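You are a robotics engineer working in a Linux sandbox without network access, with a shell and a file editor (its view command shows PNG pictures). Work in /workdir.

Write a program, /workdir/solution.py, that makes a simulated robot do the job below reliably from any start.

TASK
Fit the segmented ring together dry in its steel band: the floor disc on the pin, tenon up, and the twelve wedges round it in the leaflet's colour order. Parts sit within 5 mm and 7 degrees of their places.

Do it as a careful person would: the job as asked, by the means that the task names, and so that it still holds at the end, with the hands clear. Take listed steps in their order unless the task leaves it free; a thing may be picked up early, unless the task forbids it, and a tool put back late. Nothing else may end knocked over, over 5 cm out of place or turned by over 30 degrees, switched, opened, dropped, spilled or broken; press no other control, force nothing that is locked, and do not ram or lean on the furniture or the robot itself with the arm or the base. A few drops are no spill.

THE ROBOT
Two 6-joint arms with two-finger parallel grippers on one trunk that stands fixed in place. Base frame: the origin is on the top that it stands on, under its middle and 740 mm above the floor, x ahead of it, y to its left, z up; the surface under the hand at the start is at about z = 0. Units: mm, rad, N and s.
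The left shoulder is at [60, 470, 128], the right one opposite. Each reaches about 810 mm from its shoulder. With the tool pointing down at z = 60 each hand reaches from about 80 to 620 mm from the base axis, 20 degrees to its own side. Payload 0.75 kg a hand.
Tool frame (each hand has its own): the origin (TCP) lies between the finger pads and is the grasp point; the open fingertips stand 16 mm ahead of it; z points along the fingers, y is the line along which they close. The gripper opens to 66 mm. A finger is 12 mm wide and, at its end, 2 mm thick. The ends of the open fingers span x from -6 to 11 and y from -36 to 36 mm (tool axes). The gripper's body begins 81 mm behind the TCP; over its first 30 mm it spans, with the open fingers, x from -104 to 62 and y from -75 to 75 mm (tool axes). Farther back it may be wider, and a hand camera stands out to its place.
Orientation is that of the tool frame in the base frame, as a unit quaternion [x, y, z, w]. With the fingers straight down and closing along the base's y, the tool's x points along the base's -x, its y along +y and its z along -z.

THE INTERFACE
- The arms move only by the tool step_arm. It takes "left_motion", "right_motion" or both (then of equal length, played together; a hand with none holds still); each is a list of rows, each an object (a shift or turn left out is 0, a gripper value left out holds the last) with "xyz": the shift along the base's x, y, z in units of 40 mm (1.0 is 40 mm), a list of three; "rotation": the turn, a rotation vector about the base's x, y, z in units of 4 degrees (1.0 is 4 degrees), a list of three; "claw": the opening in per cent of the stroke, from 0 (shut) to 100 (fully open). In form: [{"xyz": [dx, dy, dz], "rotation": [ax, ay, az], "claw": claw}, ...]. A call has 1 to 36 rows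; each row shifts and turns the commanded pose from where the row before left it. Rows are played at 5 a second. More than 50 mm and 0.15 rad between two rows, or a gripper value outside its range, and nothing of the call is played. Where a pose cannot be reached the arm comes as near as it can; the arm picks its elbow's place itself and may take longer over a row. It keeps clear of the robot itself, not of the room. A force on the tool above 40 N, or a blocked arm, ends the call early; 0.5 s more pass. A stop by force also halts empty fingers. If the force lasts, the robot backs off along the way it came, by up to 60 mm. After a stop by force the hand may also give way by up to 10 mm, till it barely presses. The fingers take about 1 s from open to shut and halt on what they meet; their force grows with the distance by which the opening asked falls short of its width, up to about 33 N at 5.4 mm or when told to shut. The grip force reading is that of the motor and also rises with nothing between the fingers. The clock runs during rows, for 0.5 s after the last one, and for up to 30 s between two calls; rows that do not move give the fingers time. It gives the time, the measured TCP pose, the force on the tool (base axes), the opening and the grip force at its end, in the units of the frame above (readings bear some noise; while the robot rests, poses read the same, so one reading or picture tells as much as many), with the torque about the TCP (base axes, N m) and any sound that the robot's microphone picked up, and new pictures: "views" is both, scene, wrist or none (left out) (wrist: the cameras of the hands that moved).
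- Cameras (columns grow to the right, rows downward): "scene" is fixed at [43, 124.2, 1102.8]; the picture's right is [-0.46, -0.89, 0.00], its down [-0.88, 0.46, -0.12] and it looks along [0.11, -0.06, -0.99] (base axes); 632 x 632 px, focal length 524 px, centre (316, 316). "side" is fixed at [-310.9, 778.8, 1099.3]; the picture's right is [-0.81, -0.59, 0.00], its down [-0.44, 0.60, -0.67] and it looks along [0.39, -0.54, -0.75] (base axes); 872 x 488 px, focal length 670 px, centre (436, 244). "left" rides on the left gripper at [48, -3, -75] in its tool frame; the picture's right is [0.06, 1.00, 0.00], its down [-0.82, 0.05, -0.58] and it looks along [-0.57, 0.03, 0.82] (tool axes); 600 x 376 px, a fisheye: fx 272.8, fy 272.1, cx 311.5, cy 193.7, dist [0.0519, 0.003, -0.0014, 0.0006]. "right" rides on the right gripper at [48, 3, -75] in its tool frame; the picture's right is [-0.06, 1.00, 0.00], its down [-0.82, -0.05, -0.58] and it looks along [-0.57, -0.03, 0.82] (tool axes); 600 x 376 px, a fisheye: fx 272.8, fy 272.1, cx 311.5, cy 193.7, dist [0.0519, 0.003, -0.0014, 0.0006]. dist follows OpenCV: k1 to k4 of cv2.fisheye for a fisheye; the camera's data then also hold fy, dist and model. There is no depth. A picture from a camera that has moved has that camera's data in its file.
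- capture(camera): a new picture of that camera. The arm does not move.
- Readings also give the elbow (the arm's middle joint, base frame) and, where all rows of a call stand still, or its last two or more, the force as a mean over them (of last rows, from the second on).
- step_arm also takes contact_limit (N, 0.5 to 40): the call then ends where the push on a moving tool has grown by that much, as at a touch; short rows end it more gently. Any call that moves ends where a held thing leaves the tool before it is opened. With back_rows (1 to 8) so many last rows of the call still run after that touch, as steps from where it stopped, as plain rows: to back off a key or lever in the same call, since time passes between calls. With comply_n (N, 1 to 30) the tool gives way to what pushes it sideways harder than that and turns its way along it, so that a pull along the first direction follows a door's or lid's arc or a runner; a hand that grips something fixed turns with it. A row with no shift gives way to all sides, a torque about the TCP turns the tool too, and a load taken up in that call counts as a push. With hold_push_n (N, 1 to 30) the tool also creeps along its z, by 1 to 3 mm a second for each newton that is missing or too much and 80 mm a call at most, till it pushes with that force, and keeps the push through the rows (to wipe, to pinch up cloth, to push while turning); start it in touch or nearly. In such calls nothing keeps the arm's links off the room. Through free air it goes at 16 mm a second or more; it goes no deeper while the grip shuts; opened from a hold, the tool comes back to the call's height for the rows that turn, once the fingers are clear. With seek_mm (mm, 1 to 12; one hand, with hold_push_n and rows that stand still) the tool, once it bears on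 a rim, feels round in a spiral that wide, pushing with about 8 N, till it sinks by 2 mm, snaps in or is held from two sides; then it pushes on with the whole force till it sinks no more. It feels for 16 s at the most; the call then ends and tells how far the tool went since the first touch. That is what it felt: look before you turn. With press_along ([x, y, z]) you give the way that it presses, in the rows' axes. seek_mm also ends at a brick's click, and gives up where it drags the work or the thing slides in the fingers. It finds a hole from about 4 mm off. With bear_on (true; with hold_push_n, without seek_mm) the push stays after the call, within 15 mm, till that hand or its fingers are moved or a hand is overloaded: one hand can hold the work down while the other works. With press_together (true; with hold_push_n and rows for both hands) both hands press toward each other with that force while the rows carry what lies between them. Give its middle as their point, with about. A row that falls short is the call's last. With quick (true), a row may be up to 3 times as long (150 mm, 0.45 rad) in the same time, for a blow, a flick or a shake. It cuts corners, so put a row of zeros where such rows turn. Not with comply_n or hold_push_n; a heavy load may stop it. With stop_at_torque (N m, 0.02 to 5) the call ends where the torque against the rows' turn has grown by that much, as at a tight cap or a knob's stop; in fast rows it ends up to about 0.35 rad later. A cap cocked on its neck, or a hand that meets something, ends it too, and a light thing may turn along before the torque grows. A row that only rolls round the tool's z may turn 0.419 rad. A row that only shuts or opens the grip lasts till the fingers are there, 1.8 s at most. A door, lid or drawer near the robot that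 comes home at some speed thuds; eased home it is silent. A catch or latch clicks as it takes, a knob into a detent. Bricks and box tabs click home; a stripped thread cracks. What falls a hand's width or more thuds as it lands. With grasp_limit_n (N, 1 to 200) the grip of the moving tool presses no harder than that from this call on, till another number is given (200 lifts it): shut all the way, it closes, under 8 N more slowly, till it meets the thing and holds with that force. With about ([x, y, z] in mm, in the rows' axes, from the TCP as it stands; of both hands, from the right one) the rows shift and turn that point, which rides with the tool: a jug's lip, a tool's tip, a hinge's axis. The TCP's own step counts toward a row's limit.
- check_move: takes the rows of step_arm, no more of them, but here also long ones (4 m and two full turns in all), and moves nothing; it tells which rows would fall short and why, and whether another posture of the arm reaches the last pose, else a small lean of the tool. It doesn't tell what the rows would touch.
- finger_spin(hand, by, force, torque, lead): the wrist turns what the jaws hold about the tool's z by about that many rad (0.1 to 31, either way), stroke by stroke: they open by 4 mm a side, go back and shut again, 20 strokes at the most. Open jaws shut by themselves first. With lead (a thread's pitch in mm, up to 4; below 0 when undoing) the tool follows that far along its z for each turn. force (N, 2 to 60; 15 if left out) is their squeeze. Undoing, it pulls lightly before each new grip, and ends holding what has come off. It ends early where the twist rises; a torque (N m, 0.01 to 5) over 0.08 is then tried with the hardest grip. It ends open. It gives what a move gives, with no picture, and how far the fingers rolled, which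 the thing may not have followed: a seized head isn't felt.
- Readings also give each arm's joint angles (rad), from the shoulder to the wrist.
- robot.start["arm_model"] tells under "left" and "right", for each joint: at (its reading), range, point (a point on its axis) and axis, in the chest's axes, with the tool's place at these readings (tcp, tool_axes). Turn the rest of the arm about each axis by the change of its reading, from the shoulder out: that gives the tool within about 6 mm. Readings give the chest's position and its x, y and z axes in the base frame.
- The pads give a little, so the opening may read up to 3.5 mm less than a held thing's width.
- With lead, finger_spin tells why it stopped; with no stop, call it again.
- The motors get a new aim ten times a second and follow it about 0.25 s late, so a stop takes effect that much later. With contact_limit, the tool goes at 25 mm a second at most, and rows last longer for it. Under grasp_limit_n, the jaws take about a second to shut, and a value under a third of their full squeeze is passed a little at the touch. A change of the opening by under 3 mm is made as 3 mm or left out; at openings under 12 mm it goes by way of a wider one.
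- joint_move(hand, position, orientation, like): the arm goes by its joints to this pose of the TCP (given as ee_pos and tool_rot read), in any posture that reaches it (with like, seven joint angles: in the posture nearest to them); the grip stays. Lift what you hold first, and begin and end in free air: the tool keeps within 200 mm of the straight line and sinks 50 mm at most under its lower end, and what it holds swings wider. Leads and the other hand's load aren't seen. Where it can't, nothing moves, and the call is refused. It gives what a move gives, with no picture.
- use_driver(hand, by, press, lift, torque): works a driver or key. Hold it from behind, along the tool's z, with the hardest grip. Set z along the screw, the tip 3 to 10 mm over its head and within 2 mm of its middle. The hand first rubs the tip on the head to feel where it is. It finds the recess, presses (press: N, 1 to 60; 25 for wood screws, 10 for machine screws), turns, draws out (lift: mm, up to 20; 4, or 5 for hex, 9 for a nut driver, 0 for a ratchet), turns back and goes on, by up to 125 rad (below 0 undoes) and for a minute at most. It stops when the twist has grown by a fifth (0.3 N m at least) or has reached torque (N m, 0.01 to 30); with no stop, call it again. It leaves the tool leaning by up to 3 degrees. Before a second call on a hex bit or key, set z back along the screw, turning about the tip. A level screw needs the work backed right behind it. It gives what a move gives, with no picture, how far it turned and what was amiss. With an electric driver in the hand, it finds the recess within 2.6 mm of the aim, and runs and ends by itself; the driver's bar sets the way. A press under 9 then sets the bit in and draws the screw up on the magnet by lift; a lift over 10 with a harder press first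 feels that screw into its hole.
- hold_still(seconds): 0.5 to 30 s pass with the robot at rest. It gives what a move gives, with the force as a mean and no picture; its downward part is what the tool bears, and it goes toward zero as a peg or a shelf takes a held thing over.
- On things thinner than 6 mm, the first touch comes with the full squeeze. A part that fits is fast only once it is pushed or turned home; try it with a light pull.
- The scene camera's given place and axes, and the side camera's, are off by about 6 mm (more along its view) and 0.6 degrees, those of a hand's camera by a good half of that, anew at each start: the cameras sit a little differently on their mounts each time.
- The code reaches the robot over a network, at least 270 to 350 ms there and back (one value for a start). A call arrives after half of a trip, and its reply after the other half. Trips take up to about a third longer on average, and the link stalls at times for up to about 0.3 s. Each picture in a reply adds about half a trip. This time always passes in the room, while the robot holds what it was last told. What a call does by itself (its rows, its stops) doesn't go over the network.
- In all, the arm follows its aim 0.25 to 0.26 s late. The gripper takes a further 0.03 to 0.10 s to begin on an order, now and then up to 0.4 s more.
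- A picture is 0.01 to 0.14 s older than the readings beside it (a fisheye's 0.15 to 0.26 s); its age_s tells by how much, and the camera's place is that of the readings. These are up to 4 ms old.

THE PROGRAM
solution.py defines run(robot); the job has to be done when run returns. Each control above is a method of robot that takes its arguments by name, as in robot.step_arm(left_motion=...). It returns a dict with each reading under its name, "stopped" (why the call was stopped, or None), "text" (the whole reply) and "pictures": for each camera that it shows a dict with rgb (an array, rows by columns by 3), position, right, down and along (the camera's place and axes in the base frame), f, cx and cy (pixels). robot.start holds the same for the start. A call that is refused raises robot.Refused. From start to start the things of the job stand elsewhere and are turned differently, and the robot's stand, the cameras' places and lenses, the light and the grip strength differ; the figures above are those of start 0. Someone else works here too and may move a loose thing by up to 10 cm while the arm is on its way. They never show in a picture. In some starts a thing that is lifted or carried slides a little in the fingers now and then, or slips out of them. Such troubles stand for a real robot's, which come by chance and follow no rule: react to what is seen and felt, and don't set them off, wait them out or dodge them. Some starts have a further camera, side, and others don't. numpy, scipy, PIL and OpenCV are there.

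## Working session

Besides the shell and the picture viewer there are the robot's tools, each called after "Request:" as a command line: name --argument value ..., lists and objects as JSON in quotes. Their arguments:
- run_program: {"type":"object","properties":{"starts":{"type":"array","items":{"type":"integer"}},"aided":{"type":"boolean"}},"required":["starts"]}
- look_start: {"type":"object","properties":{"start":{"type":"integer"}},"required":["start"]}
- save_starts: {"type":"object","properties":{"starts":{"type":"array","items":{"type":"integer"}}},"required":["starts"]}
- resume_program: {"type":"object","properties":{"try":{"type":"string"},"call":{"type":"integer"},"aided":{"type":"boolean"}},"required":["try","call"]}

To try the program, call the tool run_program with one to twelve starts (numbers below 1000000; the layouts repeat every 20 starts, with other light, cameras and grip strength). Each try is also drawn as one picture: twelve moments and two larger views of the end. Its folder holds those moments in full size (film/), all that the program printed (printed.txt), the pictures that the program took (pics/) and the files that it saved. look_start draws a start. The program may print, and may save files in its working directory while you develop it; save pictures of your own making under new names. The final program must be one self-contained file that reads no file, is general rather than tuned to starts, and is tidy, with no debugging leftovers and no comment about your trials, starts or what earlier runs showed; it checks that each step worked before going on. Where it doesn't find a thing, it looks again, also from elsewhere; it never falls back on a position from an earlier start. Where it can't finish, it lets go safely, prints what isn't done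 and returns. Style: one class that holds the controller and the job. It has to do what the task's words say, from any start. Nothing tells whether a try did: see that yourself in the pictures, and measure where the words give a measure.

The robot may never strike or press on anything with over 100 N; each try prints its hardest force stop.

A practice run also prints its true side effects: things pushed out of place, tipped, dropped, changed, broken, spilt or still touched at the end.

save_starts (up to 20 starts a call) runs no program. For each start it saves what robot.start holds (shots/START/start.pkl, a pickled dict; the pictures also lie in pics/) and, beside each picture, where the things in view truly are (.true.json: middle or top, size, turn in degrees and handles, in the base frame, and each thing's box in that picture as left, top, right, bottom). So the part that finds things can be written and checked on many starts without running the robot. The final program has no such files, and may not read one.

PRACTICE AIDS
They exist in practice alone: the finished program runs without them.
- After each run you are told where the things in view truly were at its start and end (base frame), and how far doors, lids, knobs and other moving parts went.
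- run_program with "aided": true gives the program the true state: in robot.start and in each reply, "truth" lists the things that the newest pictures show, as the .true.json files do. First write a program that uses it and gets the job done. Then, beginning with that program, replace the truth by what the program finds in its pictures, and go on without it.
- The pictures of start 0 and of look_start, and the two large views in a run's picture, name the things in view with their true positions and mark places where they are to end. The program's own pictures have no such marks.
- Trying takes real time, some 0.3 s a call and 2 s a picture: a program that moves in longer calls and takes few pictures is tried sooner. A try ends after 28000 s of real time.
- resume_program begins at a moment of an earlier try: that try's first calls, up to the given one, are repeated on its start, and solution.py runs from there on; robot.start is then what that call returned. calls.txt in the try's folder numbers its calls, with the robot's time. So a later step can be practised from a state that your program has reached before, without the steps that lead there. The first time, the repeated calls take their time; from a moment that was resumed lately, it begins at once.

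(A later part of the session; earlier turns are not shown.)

```bash
cd /workdir && ls && wc -l src/*.py && cat src/a_geo.py
```

```text
an.py
an2.py
ba.py
build.py
cal.py
col.py
exp_steps.py
fing.py
ins.py
kin.py
pics
runs
shots
solution.py
src
start0
t_col.py
t_dim.py
t_exp.py
t_grip.py
t_lag.py
t_near.py
t_plan.py
t_scene.py
tmp
vis.py
  355 src/a_geo.py
  283 src/b_vis.py
  758 src/c_job.py
   30 src/z_debug.py
 1426 total
"""Fit the segmented ring together in its steel band.

The fixed cameras find the jig and the loose parts. Each hand then measures its
own errors against the jig, and every grasp and every placing is steered by
fitting the parts' known edges to the picture of that hand's camera.
Units are mm and rad; a pose is a 4 x 4 matrix.
"""
from collections import Counter
from itertools import product
from types import SimpleNamespace as Record

import cv2
import numpy as np
from numpy.linalg import inv, norm
from scipy.optimize import linear_sum_assignment
from scipy.spatial.transform import Rotation

DEG = np.pi / 180
X, Y, Z = np.eye(3)

# The jig. Its frame lies on the table under the pin, with x toward the band's clamp.
PLATE_RADIUS, FLOOR = 117.9, 17.6
BAND_RADIUS, BAND_TOP = 101.8, 26.0
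SCREW_CIRCLE, SCREW_RADIUS, SCREW_ANGLES = 110.5, 4.3, np.array([60, 180, 300]) * DEG
# The parts. Their frames lie at their middles; a wedge's x points to its long face.
DISC_RADIUS, DISC_THICKNESS, TENON_RADIUS = 66.0, 8.0, 22.0
LENGTH, WIDTH, HEIGHT = 51.4, 29.8, 24.0
RING_RADIUS = 82.0
# The leaflet's order, from the clamp on, anticlockwise as seen from above.
ORDER = ("maple", "walnut", "maple", "padauk") * 3
PITCH = 2 * np.pi / len(ORDER)

# Colours as log(red / green) and log(blue / green), less those of the table's mat.
TINTS = {"table": (0.0, 0.0), "maple": (0.31, -0.08), "padauk": (1.08, -0.19),
         "walnut": (0.51, -0.09), "plate": (0.01, 0.32), "grey": (0.18, 0.17)}
WOODS = ("maple", "walnut", "padauk")

# The hand, in its tool frame: the fingers' ends, and a finger's outline beside its pad.
TIP_X, TIP_Z = 3.5, 16.0
FINGER_OUTLINE = np.array([[13.0, 13.4, -9], [8.7, 0.1, 16], [-1.7, 0.0, 16], [-10.6, 2.45, -9]])
FULL_OPENING = 66.0
# The gripper as balls (x, y, z, radius): motor, wrist, camera, rear stalk, rail and fingers.
BODY = np.array([[0, 0, -125, 45], [0, 0, -200, 55], [52, 0, -85, 20], [-55, 0, -130, 30],
                 [-95, 0, -125, 38], *product((-14, 14), (-61, 61), [-95], [15]),
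                 *product([0], (-42, 42), [-60], [20]), *product([0], (-27, 27), [-15], [12])], float)
JOINTS = [0, 1, 3, 4, 5, 6]
DOWN = np.diag([-1.0, 1, -1, 1])
# The leaflet leans back. The scene camera's pole stands on the base's origin: (radius, top).
LEAFLET_LEAN = 26 * DEG
POLE = np.array([[54, 55], [37, 110], [22, 1100]], float)
# Fingertips and carried parts travel at this height.
TRAVEL_HEIGHT = 62.0
TILTS = np.array([0, 8, -8, 16, -16, 24, -24, 32, -32]) * DEG


# ---------------------------------------------------------------- poses

def turn(vector):
    return cv2.Rodrigues(np.asarray(vector, float))[0]


def turn_vector(matrix):
    return Rotation.from_matrix(matrix).as_rotvec()


def pose(place=(0, 0, 0), axes=np.eye(3)):
    result = np.eye(4)
    result[:3, :3], result[:3, 3] = axes, place
    return result


def level_pose(x, y, z, yaw=0.0):
    return pose((x, y, z), turn(Z * yaw))


def round_jig(angle, radius, height):
    return level_pose(radius * np.cos(angle), radius * np.sin(angle), height, angle)


def twist(vector):
    return pose(vector[:3], turn(vector[3:]))


def untwist(matrix):
    return np.r_[matrix[:3, 3], turn_vector(matrix[:3, :3])]


def apply(matrix, points):
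    return points @ matrix[:3, :3].T + matrix[:3, 3]


def raised(matrix, height):
    return pose(Z * height) @ matrix


def unit(vector):
    return vector / np.maximum(norm(vector, axis=-1, keepdims=True), 1e-9)


def wrap(angle):
    return (angle + np.pi) % (2 * np.pi) - np.pi


def yaw_of(matrix):
    return np.arctan2(matrix[1, 0] - matrix[0, 1], matrix[0, 0] + matrix[1, 1])


def lean_of(matrix):
    return np.arccos(min(1.0, abs(matrix[2, 2])))


def angle_about(axis, first, second):
    first, second = first - axis * (axis @ first), second - axis * (axis @ second)
    return np.arctan2(axis @ np.cross(first, second), first @ second)


def jacobian(function, at, steps):
    base = function(at)
    return np.array([(function(at + step) - base) / step.sum() for step in np.diag(steps)]).T


def spread(*deviations):
    """Covariance of a pose from deviations along x, y, z (mm) and about them (degrees)."""
    return np.diag(np.array(deviations) * [1, 1, 1, DEG, DEG, DEG]) ** 2


def carried(covariance, matrix):
    """A pose's covariance, taken from a frame to the frame in which `matrix` is its pose."""
    axes, carry = matrix[:3, :3], np.zeros((6, 6))
    carry[:3, :3] = carry[3:, 3:] = axes
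    carry[:3, 3:] = np.cross(matrix[:3, 3], axes.T).T
    return carry @ covariance @ carry.T


def level_spread(placed, across, height, lean, yaw):
    """Covariance in a thing's own frame, from deviations along and about level axes."""
    return carried(spread(across, across, height, lean, lean, yaw), pose(axes=placed[:3, :3].T))


def gap_between(first, second):
    """The distance and the angle between two poses."""
    change = untwist(inv(first) @ second)
    return norm(change[:3]), norm(change[3:])


# ---------------------------------------------------------------- arm geometry

def read_chain(start, hand):
    model = start["arm_model"][hand]
    chest = pose(start["chest position"],
                 Rotation.from_matrix(np.array(start["chest axes"]).T).as_matrix())
    tool = chest @ pose(model["tcp"],
                        Rotation.from_matrix(np.array(model["tool_axes"]).T).as_matrix())
    points = apply(chest, np.array(model["point"])[JOINTS])
    return Record(at=np.array(model["at"])[JOINTS], limits=np.array(model["range"])[JOINTS],
                  points=points, axes=unit(np.array(model["axis"])[JOINTS] @ chest[:3, :3].T),
                  tool=tool, wrist=apply(inv(tool), points[4]))


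def forward(chain, angles):
    result = np.eye(4)
    for point, axis, change in zip(chain.points, chain.axes, angles - chain.at):
        rotation = turn(axis * change)
        result = result @ pose(point - rotation @ point, rotation)
    return result @ chain.tool


def solve_joints(chain, tool):
    """Joint angles (elbow up) for a tool pose, and the mm of reach that are left over."""
    axes = chain.axes
    shoulder, elbow, wrist = chain.points[[1, 2, 4]]
    upper, lower = elbow - shoulder, wrist - elbow
    goal = apply(tool, chain.wrist) - shoulder
    swing = angle_about(axes[0], np.cross(axes[1], Z), goal)
    goal = turn(-swing * axes[0]) @ goal
    cosine = (goal @ goal - upper @ upper - lower @ lower) / (2 * norm(upper) * norm(lower))
    bend = np.arccos(np.clip(cosine, -1, 0.999)) - angle_about(axes[2], upper, lower)
    lift = angle_about(axes[1], upper + turn(bend * axes[2]) @ lower, goal)
    forearm = turn(swing * axes[0]) @ turn(lift * axes[1]) @ turn(bend * axes[2])
    rest = forearm.T @ tool[:3, :3] @ chain.tool[:3, :3].T
    pointing = rest @ axes[5]
    nodded = angle_about(axes[4], axes[3], axes[5])
    nod = np.copysign(np.arccos(np.clip(axes[3] @ pointing, -1, 1)), nodded) - nodded
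    roll = angle_about(axes[3], turn(nod * axes[4]) @ axes[5], pointing)
    rest = (turn(roll * axes[3]) @ turn(nod * axes[4])).T @ rest
    spin = angle_about(axes[5], axes[4], rest @ axes[4])
    angles = chain.at + [swing, lift, bend, roll, nod, spin]
    angles[5] = wrap(angles[5])
    return angles, norm(upper) + norm(lower) - norm(goal)


def inverse(chain, tool):
    """As solve_joints, with the rounding of the arm's model taken out."""
    angles, spare = solve_joints(chain, tool)
    if spare > 1:
        angles = solve_joints(chain, tool @ inv(forward(chain, angles)) @ tool)[0]
    return angles, spare


def joint_lag(chain, tool):
    """How far the soft joints give way under the arm's weight, and half their dead band."""
    reach = norm(tool[:2, 3] - chain.points[1, :2])
    return (np.array([0, -0.055 * reach, -0.042 * reach, 0, 0, 0]) / 1000,
            np.array([2.0, 2 + 0.025 * reach, 4.5, 2.3, 2.9, 2.5]) / 1000)


def rows_between(first, second):
    """The rows of step_arm that lead from one commanded pose to another."""
    shift, rotation = second[:3, 3] - first[:3, 3], turn_vector(second[:3, :3] @ first[:3, :3].T)
    count = int(max(norm(shift) / 49, norm(rotation) / 0.147)) + 1
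    return [{"xyz": (shift / 40 / count).tolist(),
             "rotation": (rotation / (4 * DEG) / count).tolist()} for _ in range(count)]


# ---------------------------------------------------------------- shapes

SHORT = LENGTH / 2 - WIDTH * np.tan(PITCH / 2)
OUTLINE = np.array([[WIDTH / 2, -LENGTH / 2], [WIDTH / 2, LENGTH / 2],
                    [-WIDTH / 2, SHORT], [-WIDTH / 2, -SHORT]])
CORNERS = np.array([[x, y, z] for z in (-HEIGHT / 2, HEIGHT / 2) for x, y in OUTLINE])
FACES = [(0, 1, 5, 4), (1, 2, 6, 5), (2, 3, 7, 6), (3, 0, 4, 7), (3, 2, 1, 0), (4, 5, 6, 7)]
NORMALS = unit(np.array([np.cross(CORNERS[b] - CORNERS[a], CORNERS[c] - CORNERS[b])
                         for a, b, c, _ in FACES]))
OFFSETS = np.array([normal @ CORNERS[face[0]] for normal, face in zip(NORMALS, FACES)])
WEDGE_EDGES = [(sorted(set(FACES[i]) & set(FACES[j])), i, j) for i in range(6) for j in range(i)
               if len(set(FACES[i]) & set(FACES[j])) == 2]
# The ways a wedge can lie: flat, on its long face, on its short face, on an end.
RESTS = [pose(Z * OFFSETS[face], turn(axis * angle_about(axis, NORMALS[face], -Z)))
         for face, axis in ((4, Y), (0, Y), (2, Y), (1, unit(np.cross(NORMALS[1], Z))))]
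DISC_TOP = DISC_THICKNESS - HEIGHT / 2


def directions(count):
    angles = np.arange(count) * 2 * np.pi / count
    return np.stack([np.cos(angles), np.sin(angles), 0 * angles], 1)


def drum(radius, bottom, top):
    return np.vstack([directions(24), -Z, Z]), np.r_[np.full(24, radius), -bottom, top]


def solids(kind, placed):
    """The convex pieces of a part, each as the normals and offsets of its faces."""
    pieces = [(NORMALS, OFFSETS)]
    if kind == "disc":
        pieces = [drum(DISC_RADIUS, -HEIGHT / 2, DISC_TOP), drum(TENON_RADIUS, 0, HEIGHT / 2)]
    elif kind == "jig":
        pieces = [drum(PLATE_RADIUS, 0, FLOOR)]
    return [(normals @ placed[:3, :3].T, offsets + normals @ placed[:3, :3].T @ placed[:3, 3])
            for normals, offsets in pieces]


def clearance(points, pieces):
    """How far each point is, at least, from the nearest of the convex pieces."""
    return np.min([(points @ normals.T - offsets).max(1) for normals, offsets in pieces], 0)


def hidden(eye, points, pieces, margin=0.0):
    """Which points lie behind one of the convex pieces, as seen from the eye."""
    result = np.zeros(len(points), bool)
    for normals, offsets in pieces:
        rate = (points - eye) @ normals.T
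        share = (offsets + margin - normals @ eye) / np.where(np.abs(rate) < 1e-9, 1e-9, rate)
        enter = np.where(rate < 0, share, 0).max(1)
        result |= (enter < np.where(rate >= 0, share, 9).min(1)) & (enter < 0.98)
    return result


# An edge is a set of points with their tangents, the way out of the shape at each,
# and its look: (kind, colour), with the kinds outline, crease, ridge and finger.

def line_edge(first, second, outward, look, count):
    shares = np.linspace(0.1, 0.9, count)[:, None]
    return Record(points=first + shares * (second - first), look=look,
                  tangents=np.tile(unit(second - first), (count, 1)),
                  outward=np.tile(outward, (count, 1)))


def arc_edge(radius, height, look, count, keep=slice(None)):
    outward = directions(count)[keep]
    return Record(points=outward * radius + Z * height, tangents=np.cross(Z, outward),
                  outward=outward, look=look)


def moved_edge(edge, matrix, keep=slice(None)):
    return Record(points=apply(matrix, edge.points[keep]), look=edge.look,
                  tangents=edge.tangents[keep] @ matrix[:3, :3].T,
                  outward=edge.outward[keep] @ matrix[:3, :3].T)


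def wedge_edges(colour, eye, up=Z, top_only=False):
    """A wedge's outline as seen from the eye, and the creases round its bright top."""
    facing = (NORMALS @ eye - OFFSETS) / norm(eye)
    top = np.argmax(NORMALS @ up)
    edges = []
    for (a, b), first, second in WEDGE_EDGES:
        if facing[first] < facing[second]:
            first, second = second, first
        if facing[first] < 0.12 or (top_only and top not in (first, second)):
            continue
        look = ("outline", colour)
        if facing[second] > 0.01:
            if facing[second] < 0.12 or top not in (first, second):
                continue
            first, look = top, ("crease", colour)
        outward = (CORNERS[a] + CORNERS[b]) / 2 - CORNERS[list(FACES[first])].mean(0)
        count = int(norm(CORNERS[a] - CORNERS[b]) / 2.5)
        edges.append(line_edge(CORNERS[a], CORNERS[b], unit(outward), look, count))
    return edges


def disc_edges(eye, top_only=False):
    rim = directions(120) @ eye - DISC_RADIUS
    tenon = directions(48) @ eye - TENON_RADIUS
    edges = [arc_edge(DISC_RADIUS, DISC_TOP, ("outline", "walnut"), 120, rim < 0),
             arc_edge(DISC_RADIUS, DISC_TOP, ("crease", "walnut"), 120, rim > 25),
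             arc_edge(TENON_RADIUS, HEIGHT / 2, ("crease", "walnut"), 48, tenon > 8)]
    if not top_only:
        edges.append(arc_edge(DISC_RADIUS, -HEIGHT / 2, ("outline", "walnut"), 120, rim > 5))
    return edges


def part_edges(kind, eye, up=Z, top_only=False):
    return disc_edges(eye, top_only) if kind == "disc" else wedge_edges(kind, eye, up, top_only)


def jig_edges():
    flanks = np.abs(directions(24)[:, 1]) > 0.8
    screw = arc_edge(SCREW_RADIUS, FLOOR, ("outline", "grey"), 24, flanks)
    return [arc_edge(BAND_RADIUS, BAND_TOP, ("ridge", None), 240),
            arc_edge(PLATE_RADIUS, FLOOR, ("outline", "plate"), 240),
            *(moved_edge(screw, round_jig(angle, SCREW_CIRCLE, 0)) for angle in SCREW_ANGLES)]


def finger_edges(opening):
    edges = []
    for side in (1, -1):
        corners = (FINGER_OUTLINE + Y * opening / 2) * [1, side, 1]
        for first, second, outward in zip(corners, corners[1:], (X, -side * Y, -side * Y)):
            edges.append(line_edge(first, second, outward, ("finger", None), 12))
    return edges



def finger_points(opening):
    """Points on the lowest 20 mm of the two fingers, in the tool's frame."""
    return np.array([[TIP_X + x * (5.5 + 0.3 * up), side * (opening / 2 + back * (2 + 0.5 * up)),
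                      TIP_Z - up]
                     for side, x, back, up in product((1, -1), (1, -1), (0, 1), (0, 6, 12, 20))])


def grasp_pose(flip, tilt):
    """The tool in a part's frame: it closes along x and leans by `tilt` about that line."""
    return (level_pose(0, 0, HEIGHT / 2 - 6, flip * np.pi / 2) @ DOWN @ pose(axes=turn(Y * tilt))
            @ pose((1 - TIP_X, 0, 5 - TIP_Z)))
```

```bash
cd /workdir && cat src/b_vis.py
```

```text
# ---------------------------------------------------------------- pictures

def camera_pose(picture):
    axes = np.array([picture["right"], picture["down"], picture["along"]]).T
    return pose(picture["position"], Rotation.from_matrix(axes).as_matrix())


def make_view(picture, balance=None, balls=()):
    """A picture with its colours taken relative to the mat's, and the robot masked out."""
    rgb = picture["rgb"].astype(np.float32)
    logs = np.log(cv2.GaussianBlur(rgb, (0, 0), 0.8) + 8)
    tint = np.dstack([logs[..., 0] - logs[..., 1], logs[..., 2] - logs[..., 1], logs[..., 1]])
    mat = (tint[..., 0] < -0.07) & (tint[..., 1] < -0.08) & (tint[..., 2] > 4.0)
    if mat.sum() > 3000:
        balance = np.median(tint[mat], 0)
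    elif balance is None:
        balance = np.float32([-0.16, -0.22, 5.0])
    tint -= balance
    glare = (np.clip((rgb[..., 0] - 215) / 20, 0, 1) * np.clip((0.13 - tint[..., 1]) / 0.05, 0, 1)
             * (tint[..., 0] < TINTS["maple"][0]))[..., None]
    tint[..., :2] += glare * (np.float32(TINTS["maple"]) - tint[..., :2])
    view = Record(rgb=rgb, tint=tint, balance=balance, pose=camera_pose(picture),
                  focal=np.array([picture["f"], picture.get("fy", picture["f"])]),
                  centre=np.array([picture["cx"], picture["cy"]]),
                  fisheye=picture["dist"] if picture.get("model") == "fisheye" else None)
    dark = ((np.abs(tint[..., 0] - 0.19) < 0.13) & (np.abs(tint[..., 1] - 0.15) < 0.13)
            & (tint[..., 2] < -0.6)).astype(np.uint8)
    dark = cv2.morphologyEx(dark, cv2.MORPH_OPEN, np.ones((5, 5), np.uint8))
    for ball in balls:
        middle = apply(inv(view.pose), ball[:3])
        if middle[2] > 2 * ball[3]:
            cv2.circle(dark, project(view, middle).astype(int).tolist(),
                       int(ball[3] * view.focal[0] / middle[2]), 1, -1)
    near_dark = cv2.dilate(dark, cv2.getStructuringElement(cv2.MORPH_ELLIPSE, (7, 7)))
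    view.dark, view.free = dark.astype(np.float32), 1 - near_dark.astype(np.float32)
    return view


def fisheye_gain(view, angle):
    k1, k2, k3, k4 = view.fisheye
    square = angle * angle
    return 1 + square * (k1 + square * (k2 + square * (k3 + square * k4)))


def project(view, points):
    """Pixels of points that are given in the camera's frame."""
    if view.fisheye is None:
        return points[..., :2] / np.maximum(points[..., 2:], 1e-3) * view.focal + view.centre
    angle = np.arctan2(norm(points[..., :2], axis=-1, keepdims=True), points[..., 2:])
    return unit(points[..., :2]) * angle * fisheye_gain(view, angle) * view.focal + view.centre


def drop_to(view, pixels, height):
    """Where the rays through these pixels meet the level plane at that height."""
    plane = (pixels - view.centre) / view.focal
    radius = norm(plane, axis=-1, keepdims=True)
    angle = np.arctan(radius)
    if view.fisheye is not None:
        for _ in range(8):
            angle = radius / fisheye_gain(view, angle)
    rays = np.concatenate([unit(plane) * np.sin(angle), np.cos(angle)], -1) @ view.pose[:3, :3].T
    eye = view.pose[:3, 3]
    return eye + rays * (height - eye[2]) / np.minimum(rays[..., 2:], -1e-3)


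def sample(image, pixels):
    pixels = np.clip(pixels, -9, 9999).astype(np.float32)
    return cv2.remap(image, pixels[..., 0], pixels[..., 1], cv2.INTER_LINEAR)


def likeness(tint):
    """For each known colour, how likely it is at each pixel."""
    distances = np.array([(tint[..., 0] - a) ** 2 + (tint[..., 1] - b) ** 2
                          for a, b in TINTS.values()])
    odds = np.exp((distances.min(0) - distances) / 0.02)
    return dict(zip(TINTS, odds / odds.sum(0)))


def plan_view(view, middle, half, step, height):
    """The colours on a level square, indexed by x then y, and which of it is in sight."""
    offsets = np.arange(-half, half + step / 2, step)
    x, y = np.meshgrid(middle[0] + offsets, middle[1] + offsets, indexing="ij")
    points = np.dstack([x, y, np.full_like(x, height)])
    pixels = project(view, apply(inv(view.pose), points))
    tint = sample(view.tint, pixels)
    seen = sample(1 - view.dark, pixels) > 0.9
    return Record(points=points, tint=tint, seen=seen, like=likeness(tint))


# ---------------------------------------------------------------- fitting edges

def search_across(view, pixels, normals, reach, look):
    """How far along each normal the picture shows an edge of that look, and how clearly."""
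    kind, colour = look
    steps = np.arange(-reach - 4, reach + 4.01, 0.5)
    path = pixels[:, None] + steps[None, :, None] * normals[:, None]
    side = np.stack([-normals[:, 1], normals[:, 0]], 1)[:, None]
    rgb = sum(sample(view.rgb, path + shift * side) for shift in (-1, 0, 1)) / 3

    def at(values, shift):
        return values[:, 8 + shift:values.shape[1] - 8 + shift]

    free = sample(view.free, path) > 0.99
    usable = at(free, -3) & at(free, 0) & at(free, 3)
    rise = at(rgb, 2) + at(rgb, 1) - at(rgb, -1) - at(rgb, -2)
    brightness = at(rgb, 0).mean(2) + 30
    if kind == "finger":
        dark = sample(view.dark, path)
        strength, usable = rise.mean(2), at(dark, -7) * (1 - at(dark, 5))
        score = np.clip(strength / 60, 0, 1)
    else:
        like = likeness(sample(view.tint, path))
        if kind == "ridge":
            white = rgb.min(2)
            strength = sum(at(white, shift) for shift in range(-2, 3)) / 5
            score = (at(white, 0) - np.maximum(at(white, 7), at(white, -7))) / 40
            score *= at(like["grey"] + like["plate"], 0)
        elif kind == "crease":
            strength = -rise.mean(2)
            score = 4 * strength / brightness * at(like[colour], -5) * at(like[colour], 4)
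        else:
            strength = norm(rise, axis=2)
            contrast = strength / brightness
            score = (np.minimum(2.5 * contrast, 1 + 0.1 * contrast)
                     * (at(like[colour], -6) - at(like[colour], 6)))
    peak = (strength >= np.roll(strength, 1, 1)) & (strength > np.roll(strength, -1, 1))
    peak[:, [0, -1]] = False
    steps = steps[8:-8]
    score = np.clip(score, 0, 1.5) * peak * usable * np.exp(-0.5 * (steps / reach) ** 2)
    best, rows = np.clip(score.argmax(1), 1, len(steps) - 2), np.arange(len(pixels))
    before, top, after = (strength[rows, best + shift] for shift in (-1, 0, 1))
    fine = np.clip((before - after) / np.minimum(before - 2 * top + after, -1e-6), -2, 2)
    clarity = np.minimum(score[rows, best], 1)
    return steps[best] + fine / 4, clarity * (clarity > 0.2)


def match_edges(view, in_camera, edges, reach):
    """Rows of a model point, its pixel as found, the edge's normal there and a weight."""
    rows = [np.zeros((0, 8))]
    size = np.array(view.rgb.shape[1::-1])
    for look in sorted({edge.look for edge in edges}, key=str):
        points, tangents, outward = (
            np.vstack([getattr(edge, name) for edge in edges if edge.look == look])
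            for name in ("points", "tangents", "outward"))
        pixels = project(view, apply(in_camera, points))
        along = project(view, apply(in_camera, points + tangents / 2)) - pixels
        out = project(view, apply(in_camera, points + outward / 2)) - pixels
        normals = unit(along[:, ::-1] * [1, -1])
        normals *= np.where((out * normals).sum(1) < 0, -1, 1)[:, None]
        keep = ((pixels > 3) & (pixels < size - 4)).all(1)
        if look[0] != "finger" and keep.any():
            keep &= sample(view.free, pixels[None])[0] > 0.99
        if keep.any():
            pixels, normals = pixels[keep], normals[keep]
            shifts, weights = search_across(view, pixels, normals, reach, look)
            rows.append(np.c_[points[keep], pixels + shifts[:, None] * normals, normals, weights])
    return np.vstack(rows)


def fit_edges(view, guess, edges_for, covariance, reaches, others=()):
    """Refine a thing's pose till its edges lie on those of the picture.

    edges_for(eye) gives the edges in the thing's frame; `others` are solids that may hide
    them. The result tells how many points agree, and which share of those in sight that is.
    """
    to_camera, prior = inv(view.pose) @ guess, inv(covariance)
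    change, eye = np.zeros(6), view.pose[:3, 3]
    for reach in reaches:
        placed = guess @ twist(change)
        edges = [moved_edge(edge, np.eye(4), ~hidden(eye, apply(placed, edge.points), others, 0.7))
                 for edge in edges_for(apply(inv(placed), eye))]
        rows = match_edges(view, to_camera @ twist(change), edges, reach)

        def misses(trial):
            pixels = project(view, apply(to_camera @ twist(trial), rows[:, :3]))
            return ((pixels - rows[:, 3:5]) * rows[:, 5:7]).sum(1)

        for narrowing in (2, 3, 4, 5):
            miss, slopes = misses(change), jacobian(misses, change, [1e-2] * 3 + [1e-4] * 3)
            scale = max(reach / narrowing, 0.7)
            weights = rows[:, 7] / (1 + (miss / scale) ** 2) ** 2 / (1.5 * scale) ** 2
            information = slopes.T @ (slopes * weights[:, None]) + prior
            change -= np.linalg.solve(information, slopes.T @ (weights * miss) + prior @ change)
    agreeing = int(((np.abs(misses(change)) < 1.2) & (rows[:, 7] > 0)).sum())
    return Record(pose=guess @ twist(change), change=change, covariance=inv(information),
                  count=agreeing, share=agreeing / max(len(rows), 1))


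# ---------------------------------------------------------------- finding things

def find_plate(view):
    """The middle of the jig's blue plate, or None."""
    plan = plan_view(view, (330, 0), 440, 4, FLOOR)
    blue = np.where(plan.seen, plan.like["plate"], 0.5).astype(np.float32)
    radii = np.hypot(*np.mgrid[-140:141:4, -140:141:4])
    inside, round_it = radii < PLATE_RADIUS - 4, (radii > PLATE_RADIUS + 4) & (radii < 140)
    kernel = inside / inside.sum() - round_it / round_it.sum()
    scores = cv2.filter2D(blue, -1, kernel.astype(np.float32))
    best = np.unravel_index(scores.argmax(), scores.shape)
    return plan.points[best][:2] if scores[best] > 0.4 else None


def find_clamp(view, middle):
    """The direction of the band's clamp from the plate's middle, by it and the three screws."""
    count = 720
    points = directions(count) * SCREW_CIRCLE + [middle[0], middle[1], FLOOR]
    red = sample(view.rgb, project(view, apply(inv(view.pose), points))[None])[0, :, 0]
    shine = np.clip(red - np.median(red), 0, None)
    shine = sum(np.roll(shine, shift) for shift in range(-3, 4))
    screws = [np.roll(shine, -round(angle * count / (2 * np.pi))) for angle in SCREW_ANGLES]
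    options = (np.sort(screws, 0)[:2].sum(0).argmax() + np.arange(3) * count // 3) % count
    return wrap(options[shine[options].argmax()] * 2 * np.pi / count)


def find_backdrop(view, jig):
    """For each y, the x at which the leaflet or the wall begins to rise from the table."""
    plan = plan_view(view, (jig[0, 3] + PLATE_RADIUS + 700, 0), 700, 5, 0)
    pale = (plan.like["grey"] > 0.5) & (plan.tint[..., 2] > -0.5) & plan.seen
    pale = cv2.morphologyEx(pale.astype(np.uint8), cv2.MORPH_CLOSE, np.ones((5, 5), np.uint8))
    pale = cv2.morphologyEx(pale, cv2.MORPH_OPEN, np.ones((3, 15), np.uint8))
    pale[-1] = 1
    front, across = plan.points[pale.argmax(0), 0, 0], plan.points[0, :, 1]
    return Record(across=across, front=front, wall=np.percentile(front[np.abs(across) < 500], 75))


def cover(tint, colour):
    """How much of each pixel a wood covers, where its edge blurs into the mat or the plate."""
    share = tint[..., 0] / (0.9 * TINTS[colour][0])
    not_blue = np.clip(2 - tint[..., 1] / 0.08, 0, 1)
    return np.clip(np.minimum(share, 3.9 - 2 * share), 0, 1) * not_blue


def shadow(eye, points, middle, step, size):
    """The patch that a convex set of points hides on the level plane through `middle`."""
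    flat = eye + (points - eye) * (middle[2] - eye[2]) / (points[:, 2:] - eye[2])
    cells = ((flat - middle)[:, [1, 0]] / step + size / 2) * 4 - 0.5
    patch = np.zeros((4 * size, 4 * size), np.float32)
    cv2.fillConvexPoly(patch, cv2.convexHull(np.round(cells).astype(np.int32)), 1)
    return cv2.resize(patch, (size, size), interpolation=cv2.INTER_AREA)


def match_shape(view, kind, middle, ground, rest, slack):
    """The best pose of a part near `middle` by its patch of colour, with a score up to 1."""
    disc = kind == "disc"
    step, half = (2.5, 95) if disc else (1.25, 50)
    middle = np.array([middle[0], middle[1], ground + HEIGHT / 2])
    plan = plan_view(view, middle, half + step * np.ceil(slack / step), step, middle[2])
    wood = np.where(plan.seen, cover(plan.tint, "walnut" if disc else kind), 0.45)
    size = int(round(2 * half / step)) + 1
    points = CORNERS
    if disc:
        points = np.vstack([directions(32) * DISC_RADIUS + Z * z for z in (-HEIGHT / 2, DISC_TOP)])
    best = Record(score=-1.0)
    for yaw in [0] if disc else np.arange(0, 360, 6) * DEG:
        placed = level_pose(middle[0], middle[1], ground, yaw) @ RESTS[rest]
        inside = shadow(view.pose[:3, 3], apply(placed, points), middle, step, size)
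        round_it = cv2.dilate(inside, cv2.getStructuringElement(cv2.MORPH_ELLIPSE, (11, 11))) - inside
        kernel = inside / inside.sum() - round_it / round_it.sum()
        scores = cv2.matchTemplate(wood.astype(np.float32), kernel, cv2.TM_CCORR)
        row, column = np.unravel_index(scores.argmax(), scores.shape)
        if scores[row, column] > best.score:
            window = np.s_[row:row + size, column:column + size]
            placed[:2, 3] += plan.points[window][size // 2, size // 2, :2] - middle[:2]
            best = Record(score=scores[row, column], pose=placed, window=window, inside=inside,
                          round_it=round_it)
    seen = plan.seen[best.window]
    bare = (plan.like["table"] + plan.like["plate"])[best.window]
    best.seen = np.average(seen, weights=best.inside)
    best.bare = np.average(bare, weights=best.round_it * seen + 1e-9)
    return best


def colour_blobs(view, colour, height):
    """The middles and areas, on a level plane, of the picture's patches of one wood."""
    mask = ((likeness(view.tint)[colour] > 0.5) & (view.dark == 0)).astype(np.uint8)
    mask = cv2.morphologyEx(mask, cv2.MORPH_OPEN, np.ones((4, 4), np.uint8))
    for contour in cv2.findContours(mask, cv2.RETR_LIST, cv2.CHAIN_APPROX_NONE)[0]:
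        outline = drop_to(view, contour[:, 0].astype(float), height)[:, :2]
        moments = cv2.moments(outline.astype(np.float32))
        if moments["m00"] > 250:
            yield np.array([moments["m10"], moments["m01"]]) / moments["m00"], moments["m00"]
```

```bash
cd /workdir && sed -n 1,400p src/c_job.py
```

```text
# ---------------------------------------------------------------- the job

def slot_pose(slot):
    """Where a part belongs, in the jig's frame; the slot is "disc" or a wedge's number."""
    if slot == "disc":
        return level_pose(0, 0, FLOOR + HEIGHT / 2)
    return round_jig(slot * PITCH, RING_RADIUS, FLOOR + HEIGHT / 2)


def kind_for(slot):
    return "disc" if slot == "disc" else ORDER[slot]


def upright(placed):
    """A part's pose with its upper side called the top; a wedge is the same either way up."""
    return placed if placed[2, 2] > 0 else placed @ np.diag([1.0, -1, -1, 1])


def freedoms(kind, picking):
    """The turns of a part that the hand may assume, each with its cost.

    The disc is round. A wedge in a tight spot may be taken askew; it rights itself in the pads.
    """
    if kind == "disc":
        return [(level_pose(0, 0, 0, yaw), 0) for yaw in np.arange(12) * PITCH]
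    leans = (0, 8, -8) if picking else (0,)
    return [(pose(axes=turn(Y * lean * DEG)), abs(lean) / 16) for lean in leans]


def grip_width(kind):
    return 2 * TENON_RADIUS if kind == "disc" else WIDTH


SLOTS = ["disc", *range(len(ORDER))]


class RingFitter:
    """Drives both arms and fits the ring together. A step that fails raises RuntimeError."""

    def __init__(self, robot):
        self.robot, self.reply = robot, robot.start
        self.arms = [self.new_arm(hand) for hand in ("left", "right")]
        self.jig = self.backdrop = None
        self.loose = []
        self.ring = {}
        self.setbacks = Counter()

    def new_arm(self, hand):
        """An arm's state. Its 18 errors are those of its base, its joints and its camera."""
        arm = Record(hand=hand, chain=read_chain(self.reply, hand), side=np.zeros(6),
                     errors=np.zeros(18), balance=None, held=None, grip=None, view=None)
        deviations = np.r_[20, 20, 5, np.full(3, 0.7 * DEG), np.full(6, 2 * DEG),
                           4, 4, 6, np.full(3, 0.4 * DEG)]
        arm.doubt = np.diag(deviations ** 2)
        arm.aim = self.read_pose(arm)
        arm.bias = -joint_lag(arm.chain, arm.aim)[0]
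        arm.mount = inv(arm.aim) @ camera_pose(self.reply["pictures"][hand])
        arm.angles = inverse(arm.chain, arm.aim)[0]
        return arm

    # ------------------------------------------------------------ where an arm is and can go

    def read_pose(self, arm):
        return pose(self.reply[f"{arm.hand}_ee_pos"],
                    Rotation.from_quat(self.reply[f"{arm.hand}_tool_rot"]).as_matrix())

    def opening(self, arm):
        return self.reply[f"{arm.hand}_opening"]

    @staticmethod
    def tool(arm, errors=None):
        errors = arm.errors if errors is None else errors
        return twist(errors[:6]) @ forward(arm.chain, arm.angles + errors[6:12])

    def camera(self, arm, errors):
        return self.tool(arm, errors) @ arm.mount @ twist(errors[12:])

    @staticmethod
    def joints_for(arm, tool):
        """The joint readings at which the tool truly has that pose, and the reach left over."""
        angles, spare = inverse(arm.chain, inv(twist(arm.errors[:6])) @ tool)
        angles = angles - arm.errors[6:12]
        bend = angle_about(arm.chain.axes[2], *np.diff(arm.chain.points[[1, 2, 4]], axis=0))
        read_spare = 606 * (1 - np.cos((bend + angles[2] - arm.chain.at[2]) / 2))
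        return angles, min(spare, read_spare)

    def room(self, arm, tool):
        """The least gap between the gripper's body and the leaflet, the wall or the pole."""
        (x, y, z), radii = apply(tool, BODY[:, :3]).T, BODY[:, 3]
        from_pole = np.hypot(x - arm.errors[0], y - arm.errors[1])
        gaps = [np.hypot(np.maximum(from_pole - radius, 0), np.maximum(z - top, 0))
                for radius, top in POLE]
        if self.backdrop is not None:
            gaps.append(self.backdrop.wall - x)
            ahead = ((self.backdrop.front - x[:, None]) * np.cos(LEAFLET_LEAN)
                     + z[:, None] * np.sin(LEAFLET_LEAN))
            gaps.append(np.hypot(np.maximum(ahead, 0), self.backdrop.across - y[:, None]).min(1))
        return (np.min(gaps, 0) - radii).min()

    def strain(self, arm, tool):
        """How near a pose is to the limits of reach, joints and room: 1 at a limit."""
        angles, spare = self.joints_for(arm, tool)
        if spare < 1:
            return np.inf
        slack = np.minimum(angles - arm.chain.limits[:, 0], arm.chain.limits[:, 1] - angles).min()
        from_shoulder = norm(apply(tool, arm.chain.wrist)[:2] - arm.chain.points[1, :2])
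        margins = np.array([spare / 7, slack / 0.05, self.room(arm, tool) / 8,
                            (from_shoulder - 90) / 20])
        return 1 / margins.min() if margins.min() > 0 else np.inf

    # ------------------------------------------------------------ moving

    def path(self, arm, start, goal, stride):
        """Poses along a straight line, eased at both ends; the turn keeps to the joints' range."""
        first, last = (self.joints_for(arm, tool)[0] + arm.errors[6:12] for tool in (start, goal))
        distance = norm(goal[:3, 3] - start[:3, 3])
        swept = max(gap_between(start, goal)[1], abs((last - first) @ [-1, 0, 0, 0, 0, 1]))
        count = int(max(distance / stride, swept / 0.125)) + 2
        steps = np.minimum(np.minimum(np.arange(count), np.arange(count)[::-1]) + 1, 2)
        base = twist(arm.errors[:6])[:3, :3]
        poses = [pose(start[:3, 3] + share * (goal[:3, 3] - start[:3, 3]),
                      base @ forward(arm.chain, first + share * (last - first))[:3, :3])
                 for share in np.cumsum(steps)[:-1] / steps.sum()]
        return poses + [goal]

    def play(self, arm, poses, opening=None, look=False, touching=False):
        """Lead the tool through these poses, aiming past each by what the joints lag."""
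        rows, angles, aim, side = [], arm.angles, arm.aim, arm.side
        for tool in poses:
            wanted = self.joints_for(arm, tool)[0]
            moves = np.abs(wanted - angles) > 5e-4
            side = np.where(moves, np.sign(wanted - angles), side)
            angles = np.where(moves, wanted, angles)
            sag, band = joint_lag(arm.chain, tool)
            last_aim, aim = aim, forward(arm.chain, wanted + arm.bias + sag + side * band)
            rows += rows_between(last_aim, aim)
        rows += [{} for _ in range(2 if look or not rows else 0)]
        if opening is not None:
            rows[0]["claw"] = 100 * opening / FULL_OPENING
            rows += [{} for _ in range(5 - len(rows))]
        motion = f"{arm.hand}_motion"
        if poses and gap_between(arm.aim, aim)[0] > 40:
            verdict = self.robot.check_move(**{motion: rows[:36]})["text"]
            if "every row is in reach" not in verdict:
                raise RuntimeError(f"the {arm.hand} arm cannot go there: {verdict}")
        for first in range(0, len(rows), 36):
            views = "wrist" if look and first + 36 >= len(rows) else "none"
            self.reply = self.robot.step_arm(**{motion: rows[first:first + 36]}, views=views)
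            trouble = self.reply["stopped"] or ("out of reach" in self.reply["text"] and "no reach")
            if trouble:
                break
        for each in self.arms:
            each.angles = inverse(each.chain, self.read_pose(each))[0]
        sag, band = joint_lag(arm.chain, self.read_pose(arm))
        arm.aim, arm.side = aim, side
        if trouble:
            arm.aim, arm.side = forward(arm.chain, arm.angles + arm.bias + sag), np.zeros(6)
            raise RuntimeError(f"the {arm.hand} arm stopped: {trouble}")
        if poses and not touching:
            arm.bias = inverse(arm.chain, aim)[0] - arm.angles - sag - side * band
        if look:
            arm.view = make_view(self.reply["pictures"][arm.hand], arm.balance)
            arm.balance, arm.view.pose = arm.view.balance, self.camera(arm, arm.errors)

    def glide(self, arm, goal, stride=15, **options):
        self.play(arm, self.path(arm, self.tool(arm), goal, stride), **options)

    def settle(self, arm, goal, tolerance):
        for _ in range(4):
            distance, angle = gap_between(self.tool(arm), goal)
            if distance + 30 * angle < tolerance:
                break
            self.glide(arm, goal)

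    def underside(self, arm, tool):
        """The height of the fingertips, or of the held part's underside."""
        if arm.held is None:
            return apply(tool, finger_points(FULL_OPENING))[:, 2].min()
        return (tool @ arm.grip)[2, 3] - HEIGHT / 2

    def lifted(self, arm, tool):
        return raised(tool, max(0, TRAVEL_HEIGHT - self.underside(arm, tool)))

    def routes(self, arm, start, goal):
        """The straight way to a goal, then ways by a stop in the open."""
        yield self.path(arm, start, goal, 38)
        first, last = (self.joints_for(arm, tool)[0] for tool in (start, goal))
        middle, own = (start[:3, 3] + goal[:3, 3]) / 2, np.sign(arm.chain.points[1, 1])
        stops = [np.array([x, y, middle[2] + up]) for x, y, up in product(
            (170, 250, 330, 410), (middle[1], 60 * own, 180 * own, 300 * own), (0, 70))]
        stops.sort(key=lambda stop: norm(stop - start[:3, 3]) + norm(stop - goal[:3, 3]))
        for stop, share in product(stops, (0.5, 0.1, 0.9)):
            via = pose(stop, forward(arm.chain, first + share * (last - first))[:3, :3])
            if self.strain(arm, via) < 1:
                yield self.path(arm, start, via, 38) + self.path(arm, via, goal, 38)

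    def travel(self, arm, goal, **options):
        """Rise to the height of travel and go to the goal by a way that is clear."""
        if self.underside(arm, self.tool(arm)) < TRAVEL_HEIGHT - 6:
            self.glide(arm, self.lifted(arm, self.tool(arm)))
        start = self.tool(arm)
        limit = 1.1 * max(1, self.strain(arm, start), self.strain(arm, goal))
        for poses in self.routes(arm, start, goal):
            if all(self.strain(arm, tool) <= limit for tool in poses):
                return self.play(arm, poses, **options)
        raise RuntimeError(f"no clear way for the {arm.hand} arm")

    def park(self, arm):
        """Take an arm aside, out of the other arm's way and of the fixed cameras' sight."""
        place = arm.chain.points[1] + [230, 0, 90]
        tool = self.tool(arm)
        if norm(tool[:3, 3] - place) > 60:
            yaw = np.clip(wrap(yaw_of(tool @ DOWN)), -2, 2)
            self.travel(arm, level_pose(*place, yaw) @ DOWN)

    def call_on(self, arm):
        for other in self.arms:
            if other is not arm:
                self.park(other)

    # ------------------------------------------------------------ seeing

    def arm_balls(self):
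        """Balls (x, y, z, radius) that enclose the two arms."""
        balls = []
        for arm in self.arms:
            tool, shoulder = self.read_pose(arm), arm.chain.points[1]
            joints = [shoulder, self.reply[f"{arm.hand}_elbow"], apply(tool, arm.chain.wrist)]
            for first, second in zip(joints, joints[1:]):
                balls += [np.r_[point, 70] for point in np.linspace(first, second, 8)]
            balls += list(np.c_[apply(tool, BODY[:, :3]), BODY[:, 3] + 15])
        return balls

    def fixed_view(self, camera):
        """A picture of a fixed camera, its pose corrected by the jig if that is known."""
        view = make_view(self.robot.capture(camera=camera)["pictures"][camera],
                         balls=self.arm_balls())
        middle = find_plate(view)
        view.jig = None
        if middle is not None:
            guess = level_pose(*middle, 0)
            doubt = carried(spread(6, 6, 12, 0.6, 0.6, 0.6), inv(guess) @ view.pose)
            fit = fit_edges(view, guess, lambda eye: jig_edges()[:2], doubt, (5, 3, 2))
            view.jig = level_pose(*(fit.pose if self.jig is None else self.jig)[:2, 3], 0)
            view.pose = raised(pose(view.jig[:3, 3] - fit.pose[:3, 3]), 0) @ view.pose
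        return view

    def views_of_table(self):
        """Pictures of the table: from the fixed cameras first, then from the hands."""
        for arm in self.arms:
            self.park(arm)
        for camera in ("scene", "side"):
            if camera in self.robot.start["pictures"]:
                yield self.fixed_view(camera)
        for arm in self.arms:
            own = np.sign(arm.chain.points[1, 1])
            for x, y in ((400, 380), (330, 170), (170, 50), (130, 250)):
                goal = level_pose(x, own * y, 210, -own * 0.6) @ DOWN
                if self.strain(arm, goal) < 1:
                    self.call_on(arm)
                    self.travel(arm, goal, look=True, opening=FULL_OPENING)
                    yield arm.view

    def find_jig(self):
        for view in self.views_of_table():
            middle = getattr(view, "jig", None)
            middle = find_plate(view) if middle is None else middle[:2, 3]
            if middle is not None:
                self.jig = level_pose(*middle, 0, find_clamp(view, middle))
                self.backdrop = find_backdrop(view, self.jig)
                return
        raise RuntimeError("the jig is not in sight")

    def in_work_area(self, middle):
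        front = np.interp(middle[1], self.backdrop.across, self.backdrop.front)
        return -40 < middle[0] < front - 10 and abs(middle[1]) < 580

    def spot_parts(self, view):
        """The loose parts in a picture, by their colour and outline."""
        placed = [(self.jig @ part.pose)[:2, 3] for part in self.ring.values()]
        for colour in WOODS:
            for middle, area in colour_blobs(view, colour, HEIGHT / 2):
                kind = "disc" if colour == "walnut" and area > 6000 else colour
                if (area > 22000 or not self.in_work_area(middle)
                        or any(norm(middle - place) < 35 for place in placed)):
                    continue
                match = match_shape(view, kind, middle, self.grounds(middle)[0], 0, 15)
                if match.score > 0.4 and match.bare > 0.3 and match.seen > 0.5:
                    yield Record(kind=kind, pose=match.pose, score=match.score, seen=False)

    def wanted(self):
        return Counter(kind_for(slot) for slot in SLOTS if slot not in self.ring)

    def survey(self, kind):
        """List the loose parts anew, from ever more places till one of this kind is found."""
        self.loose = []
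        for view in self.views_of_table():
            for part in sorted(self.spot_parts(view), key=lambda part: -part.score):
                place = part.pose[:2, 3]
                if all(norm(place - known.pose[:2, 3]) > 35 for known in self.loose):
                    self.loose.append(part)
            self.debug("survey", [(p.kind[0], *p.pose[:2, 3].round(), round(p.score, 2)) for p in self.loose])  #D
            if any(part.kind == kind and part.score > 0.65 for part in self.loose):
                return

    def grounds(self, middle):
        """The heights at which a part can rest about there, the likeliest first."""
        radius = norm(middle[:2] - self.jig[:2, 3])
        if radius > PLATE_RADIUS + 5:
            return [0.0]
        heights = [FLOOR, FLOOR + DISC_THICKNESS, FLOOR + HEIGHT]
        return heights if "disc" in self.ring else heights[:1]

    def apparent_doubt(self, arm, guess, camera):
        """How a thing at `guess` seems to shift with the arm's errors, and its covariance."""
        now = camera(arm.errors)
        slopes = jacobian(lambda errors: untwist(inv(guess) @ now @ inv(camera(errors)) @ guess),
                          arm.errors, np.full(18, 1e-4))
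        return slopes, slopes @ arm.doubt @ slopes.T

    def fit_known(self, arm, guess, edges_for, reaches, camera, noise, others=(), learn=True):
        """Fit the edges of a thing whose pose is known, and learn the arm's errors from it."""
        view = Record(**{**vars(arm.view), "pose": camera(arm.errors)})
        slopes, prior = self.apparent_doubt(arm, guess, camera)
        prior += carried(noise, inv(guess) @ view.pose)
        fit = fit_edges(view, guess, edges_for, prior, reaches, others)
        fit.good = fit.count > 25 and fit.share > 0.5
        if fit.good and learn:
            gain = arm.doubt @ slopes.T @ inv(prior)
            arm.errors = arm.errors + gain @ fit.change
            arm.doubt = arm.doubt - gain @ (prior - fit.covariance) @ gain.T
            arm.view.pose = self.camera(arm, arm.errors)
            fit.pose = arm.view.pose @ inv(view.pose) @ fit.pose
        return fit

    def placed_solids(self, without=None):
        return [piece for slot, part in self.ring.items() if slot != without
                for piece in solids(part.kind, self.jig @ part.pose)]

    def ring_edges(self, eye):
        edges = jig_edges()
        for part in self.ring.values():
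            local = inv(part.pose)
            edges += [moved_edge(edge, part.pose)
                      for edge in part_edges(part.kind, apply(local, eye), top_only=True)]
        return edges

    def sight_jig(self, arm, others=(), learn=False, reaches=(8, 4, 2.5)):
        """The jig's pose as the hand's camera sees it, by the band and the parts in it."""
        others = [*others, *self.placed_solids()]
        for tried in (reaches, (25, 14, 8, 4, 2.5)):
            fit = self.fit_known(arm, self.jig, self.ring_edges, tried,
                                 lambda errors: self.camera(arm, errors),
                                 spread(0.7, 0.7, 0.7, 0.25, 0.25, 0.25), others, learn)
            self.debug(" jig", fit.count, round(fit.share, 2), fit.change * [1, 1, 1, 57, 57, 57])  #D
            if fit.good:
                return fit.pose
        raise RuntimeError("the jig does not show in the hand's picture")

    def refine(self, arm, kind, guess, doubt, reaches, others=()):
        up = guess[2, :3]
        return fit_edges(arm.view, guess, lambda eye: part_edges(kind, eye, up), doubt, reaches,
                         others)

    def locate(self, arm, kind, middle):
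        """The fit of a part of this kind whose patch of colour is about there, or None."""
        fits = []
        rests = [0] if kind == "disc" else range(len(RESTS))
        for rest, ground in product(rests, self.grounds(middle)):
            match = match_shape(arm.view, kind, middle, ground, rest, 15)
            if match.score > 0.3:
                doubt = level_spread(match.pose, 5, 3, 1, 0.01 if kind == "disc" else 8)
                fits.append(self.refine(arm, kind, match.pose, doubt, (10, 6, 3, 2),
                                        self.placed_solids()))
                self.debug(" locate", kind, rest, ground, round(match.score, 2), fits[-1].count, round(fits[-1].share, 2), fits[-1].pose[:3, 3])  #D
                if fits[-1].share > 0.8 and fits[-1].count > 30:
                    break
        fits = [fit for fit in fits if fit.count > 25 and fit.share > 0.55]
        return max(fits, key=lambda fit: fit.share, default=None)

    def look_for(self, arm, part):
        """Find a loose part again in the hand's picture, where it was or nearby."""
        place = part.pose[:2, 3]
        taken = [other.pose[:2, 3] for other in self.loose if other is not part]
        taken += [(self.jig @ other.pose)[:2, 3] for other in self.ring.values()]
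        disc = part.kind == "disc"
        blobs = colour_blobs(arm.view, "walnut" if disc else part.kind, part.pose[2, 3])
        middles = [middle for middle, area in blobs
                   if (area > 4000) == disc and norm(middle - place) < 160
                   and self.in_work_area(middle) and all(norm(middle - t) > 25 for t in taken)]
        for middle in [*sorted(middles, key=lambda middle: norm(middle - place)), place]:
            fit = self.locate(arm, part.kind, middle)
            if fit is not None:
                part.pose, part.seen, part.score = upright(fit.pose), True, 1.0
                return True
        return False

    def sight_held(self, arm):
        """Measure how the held part sits in the fingers; it may have slid."""
```

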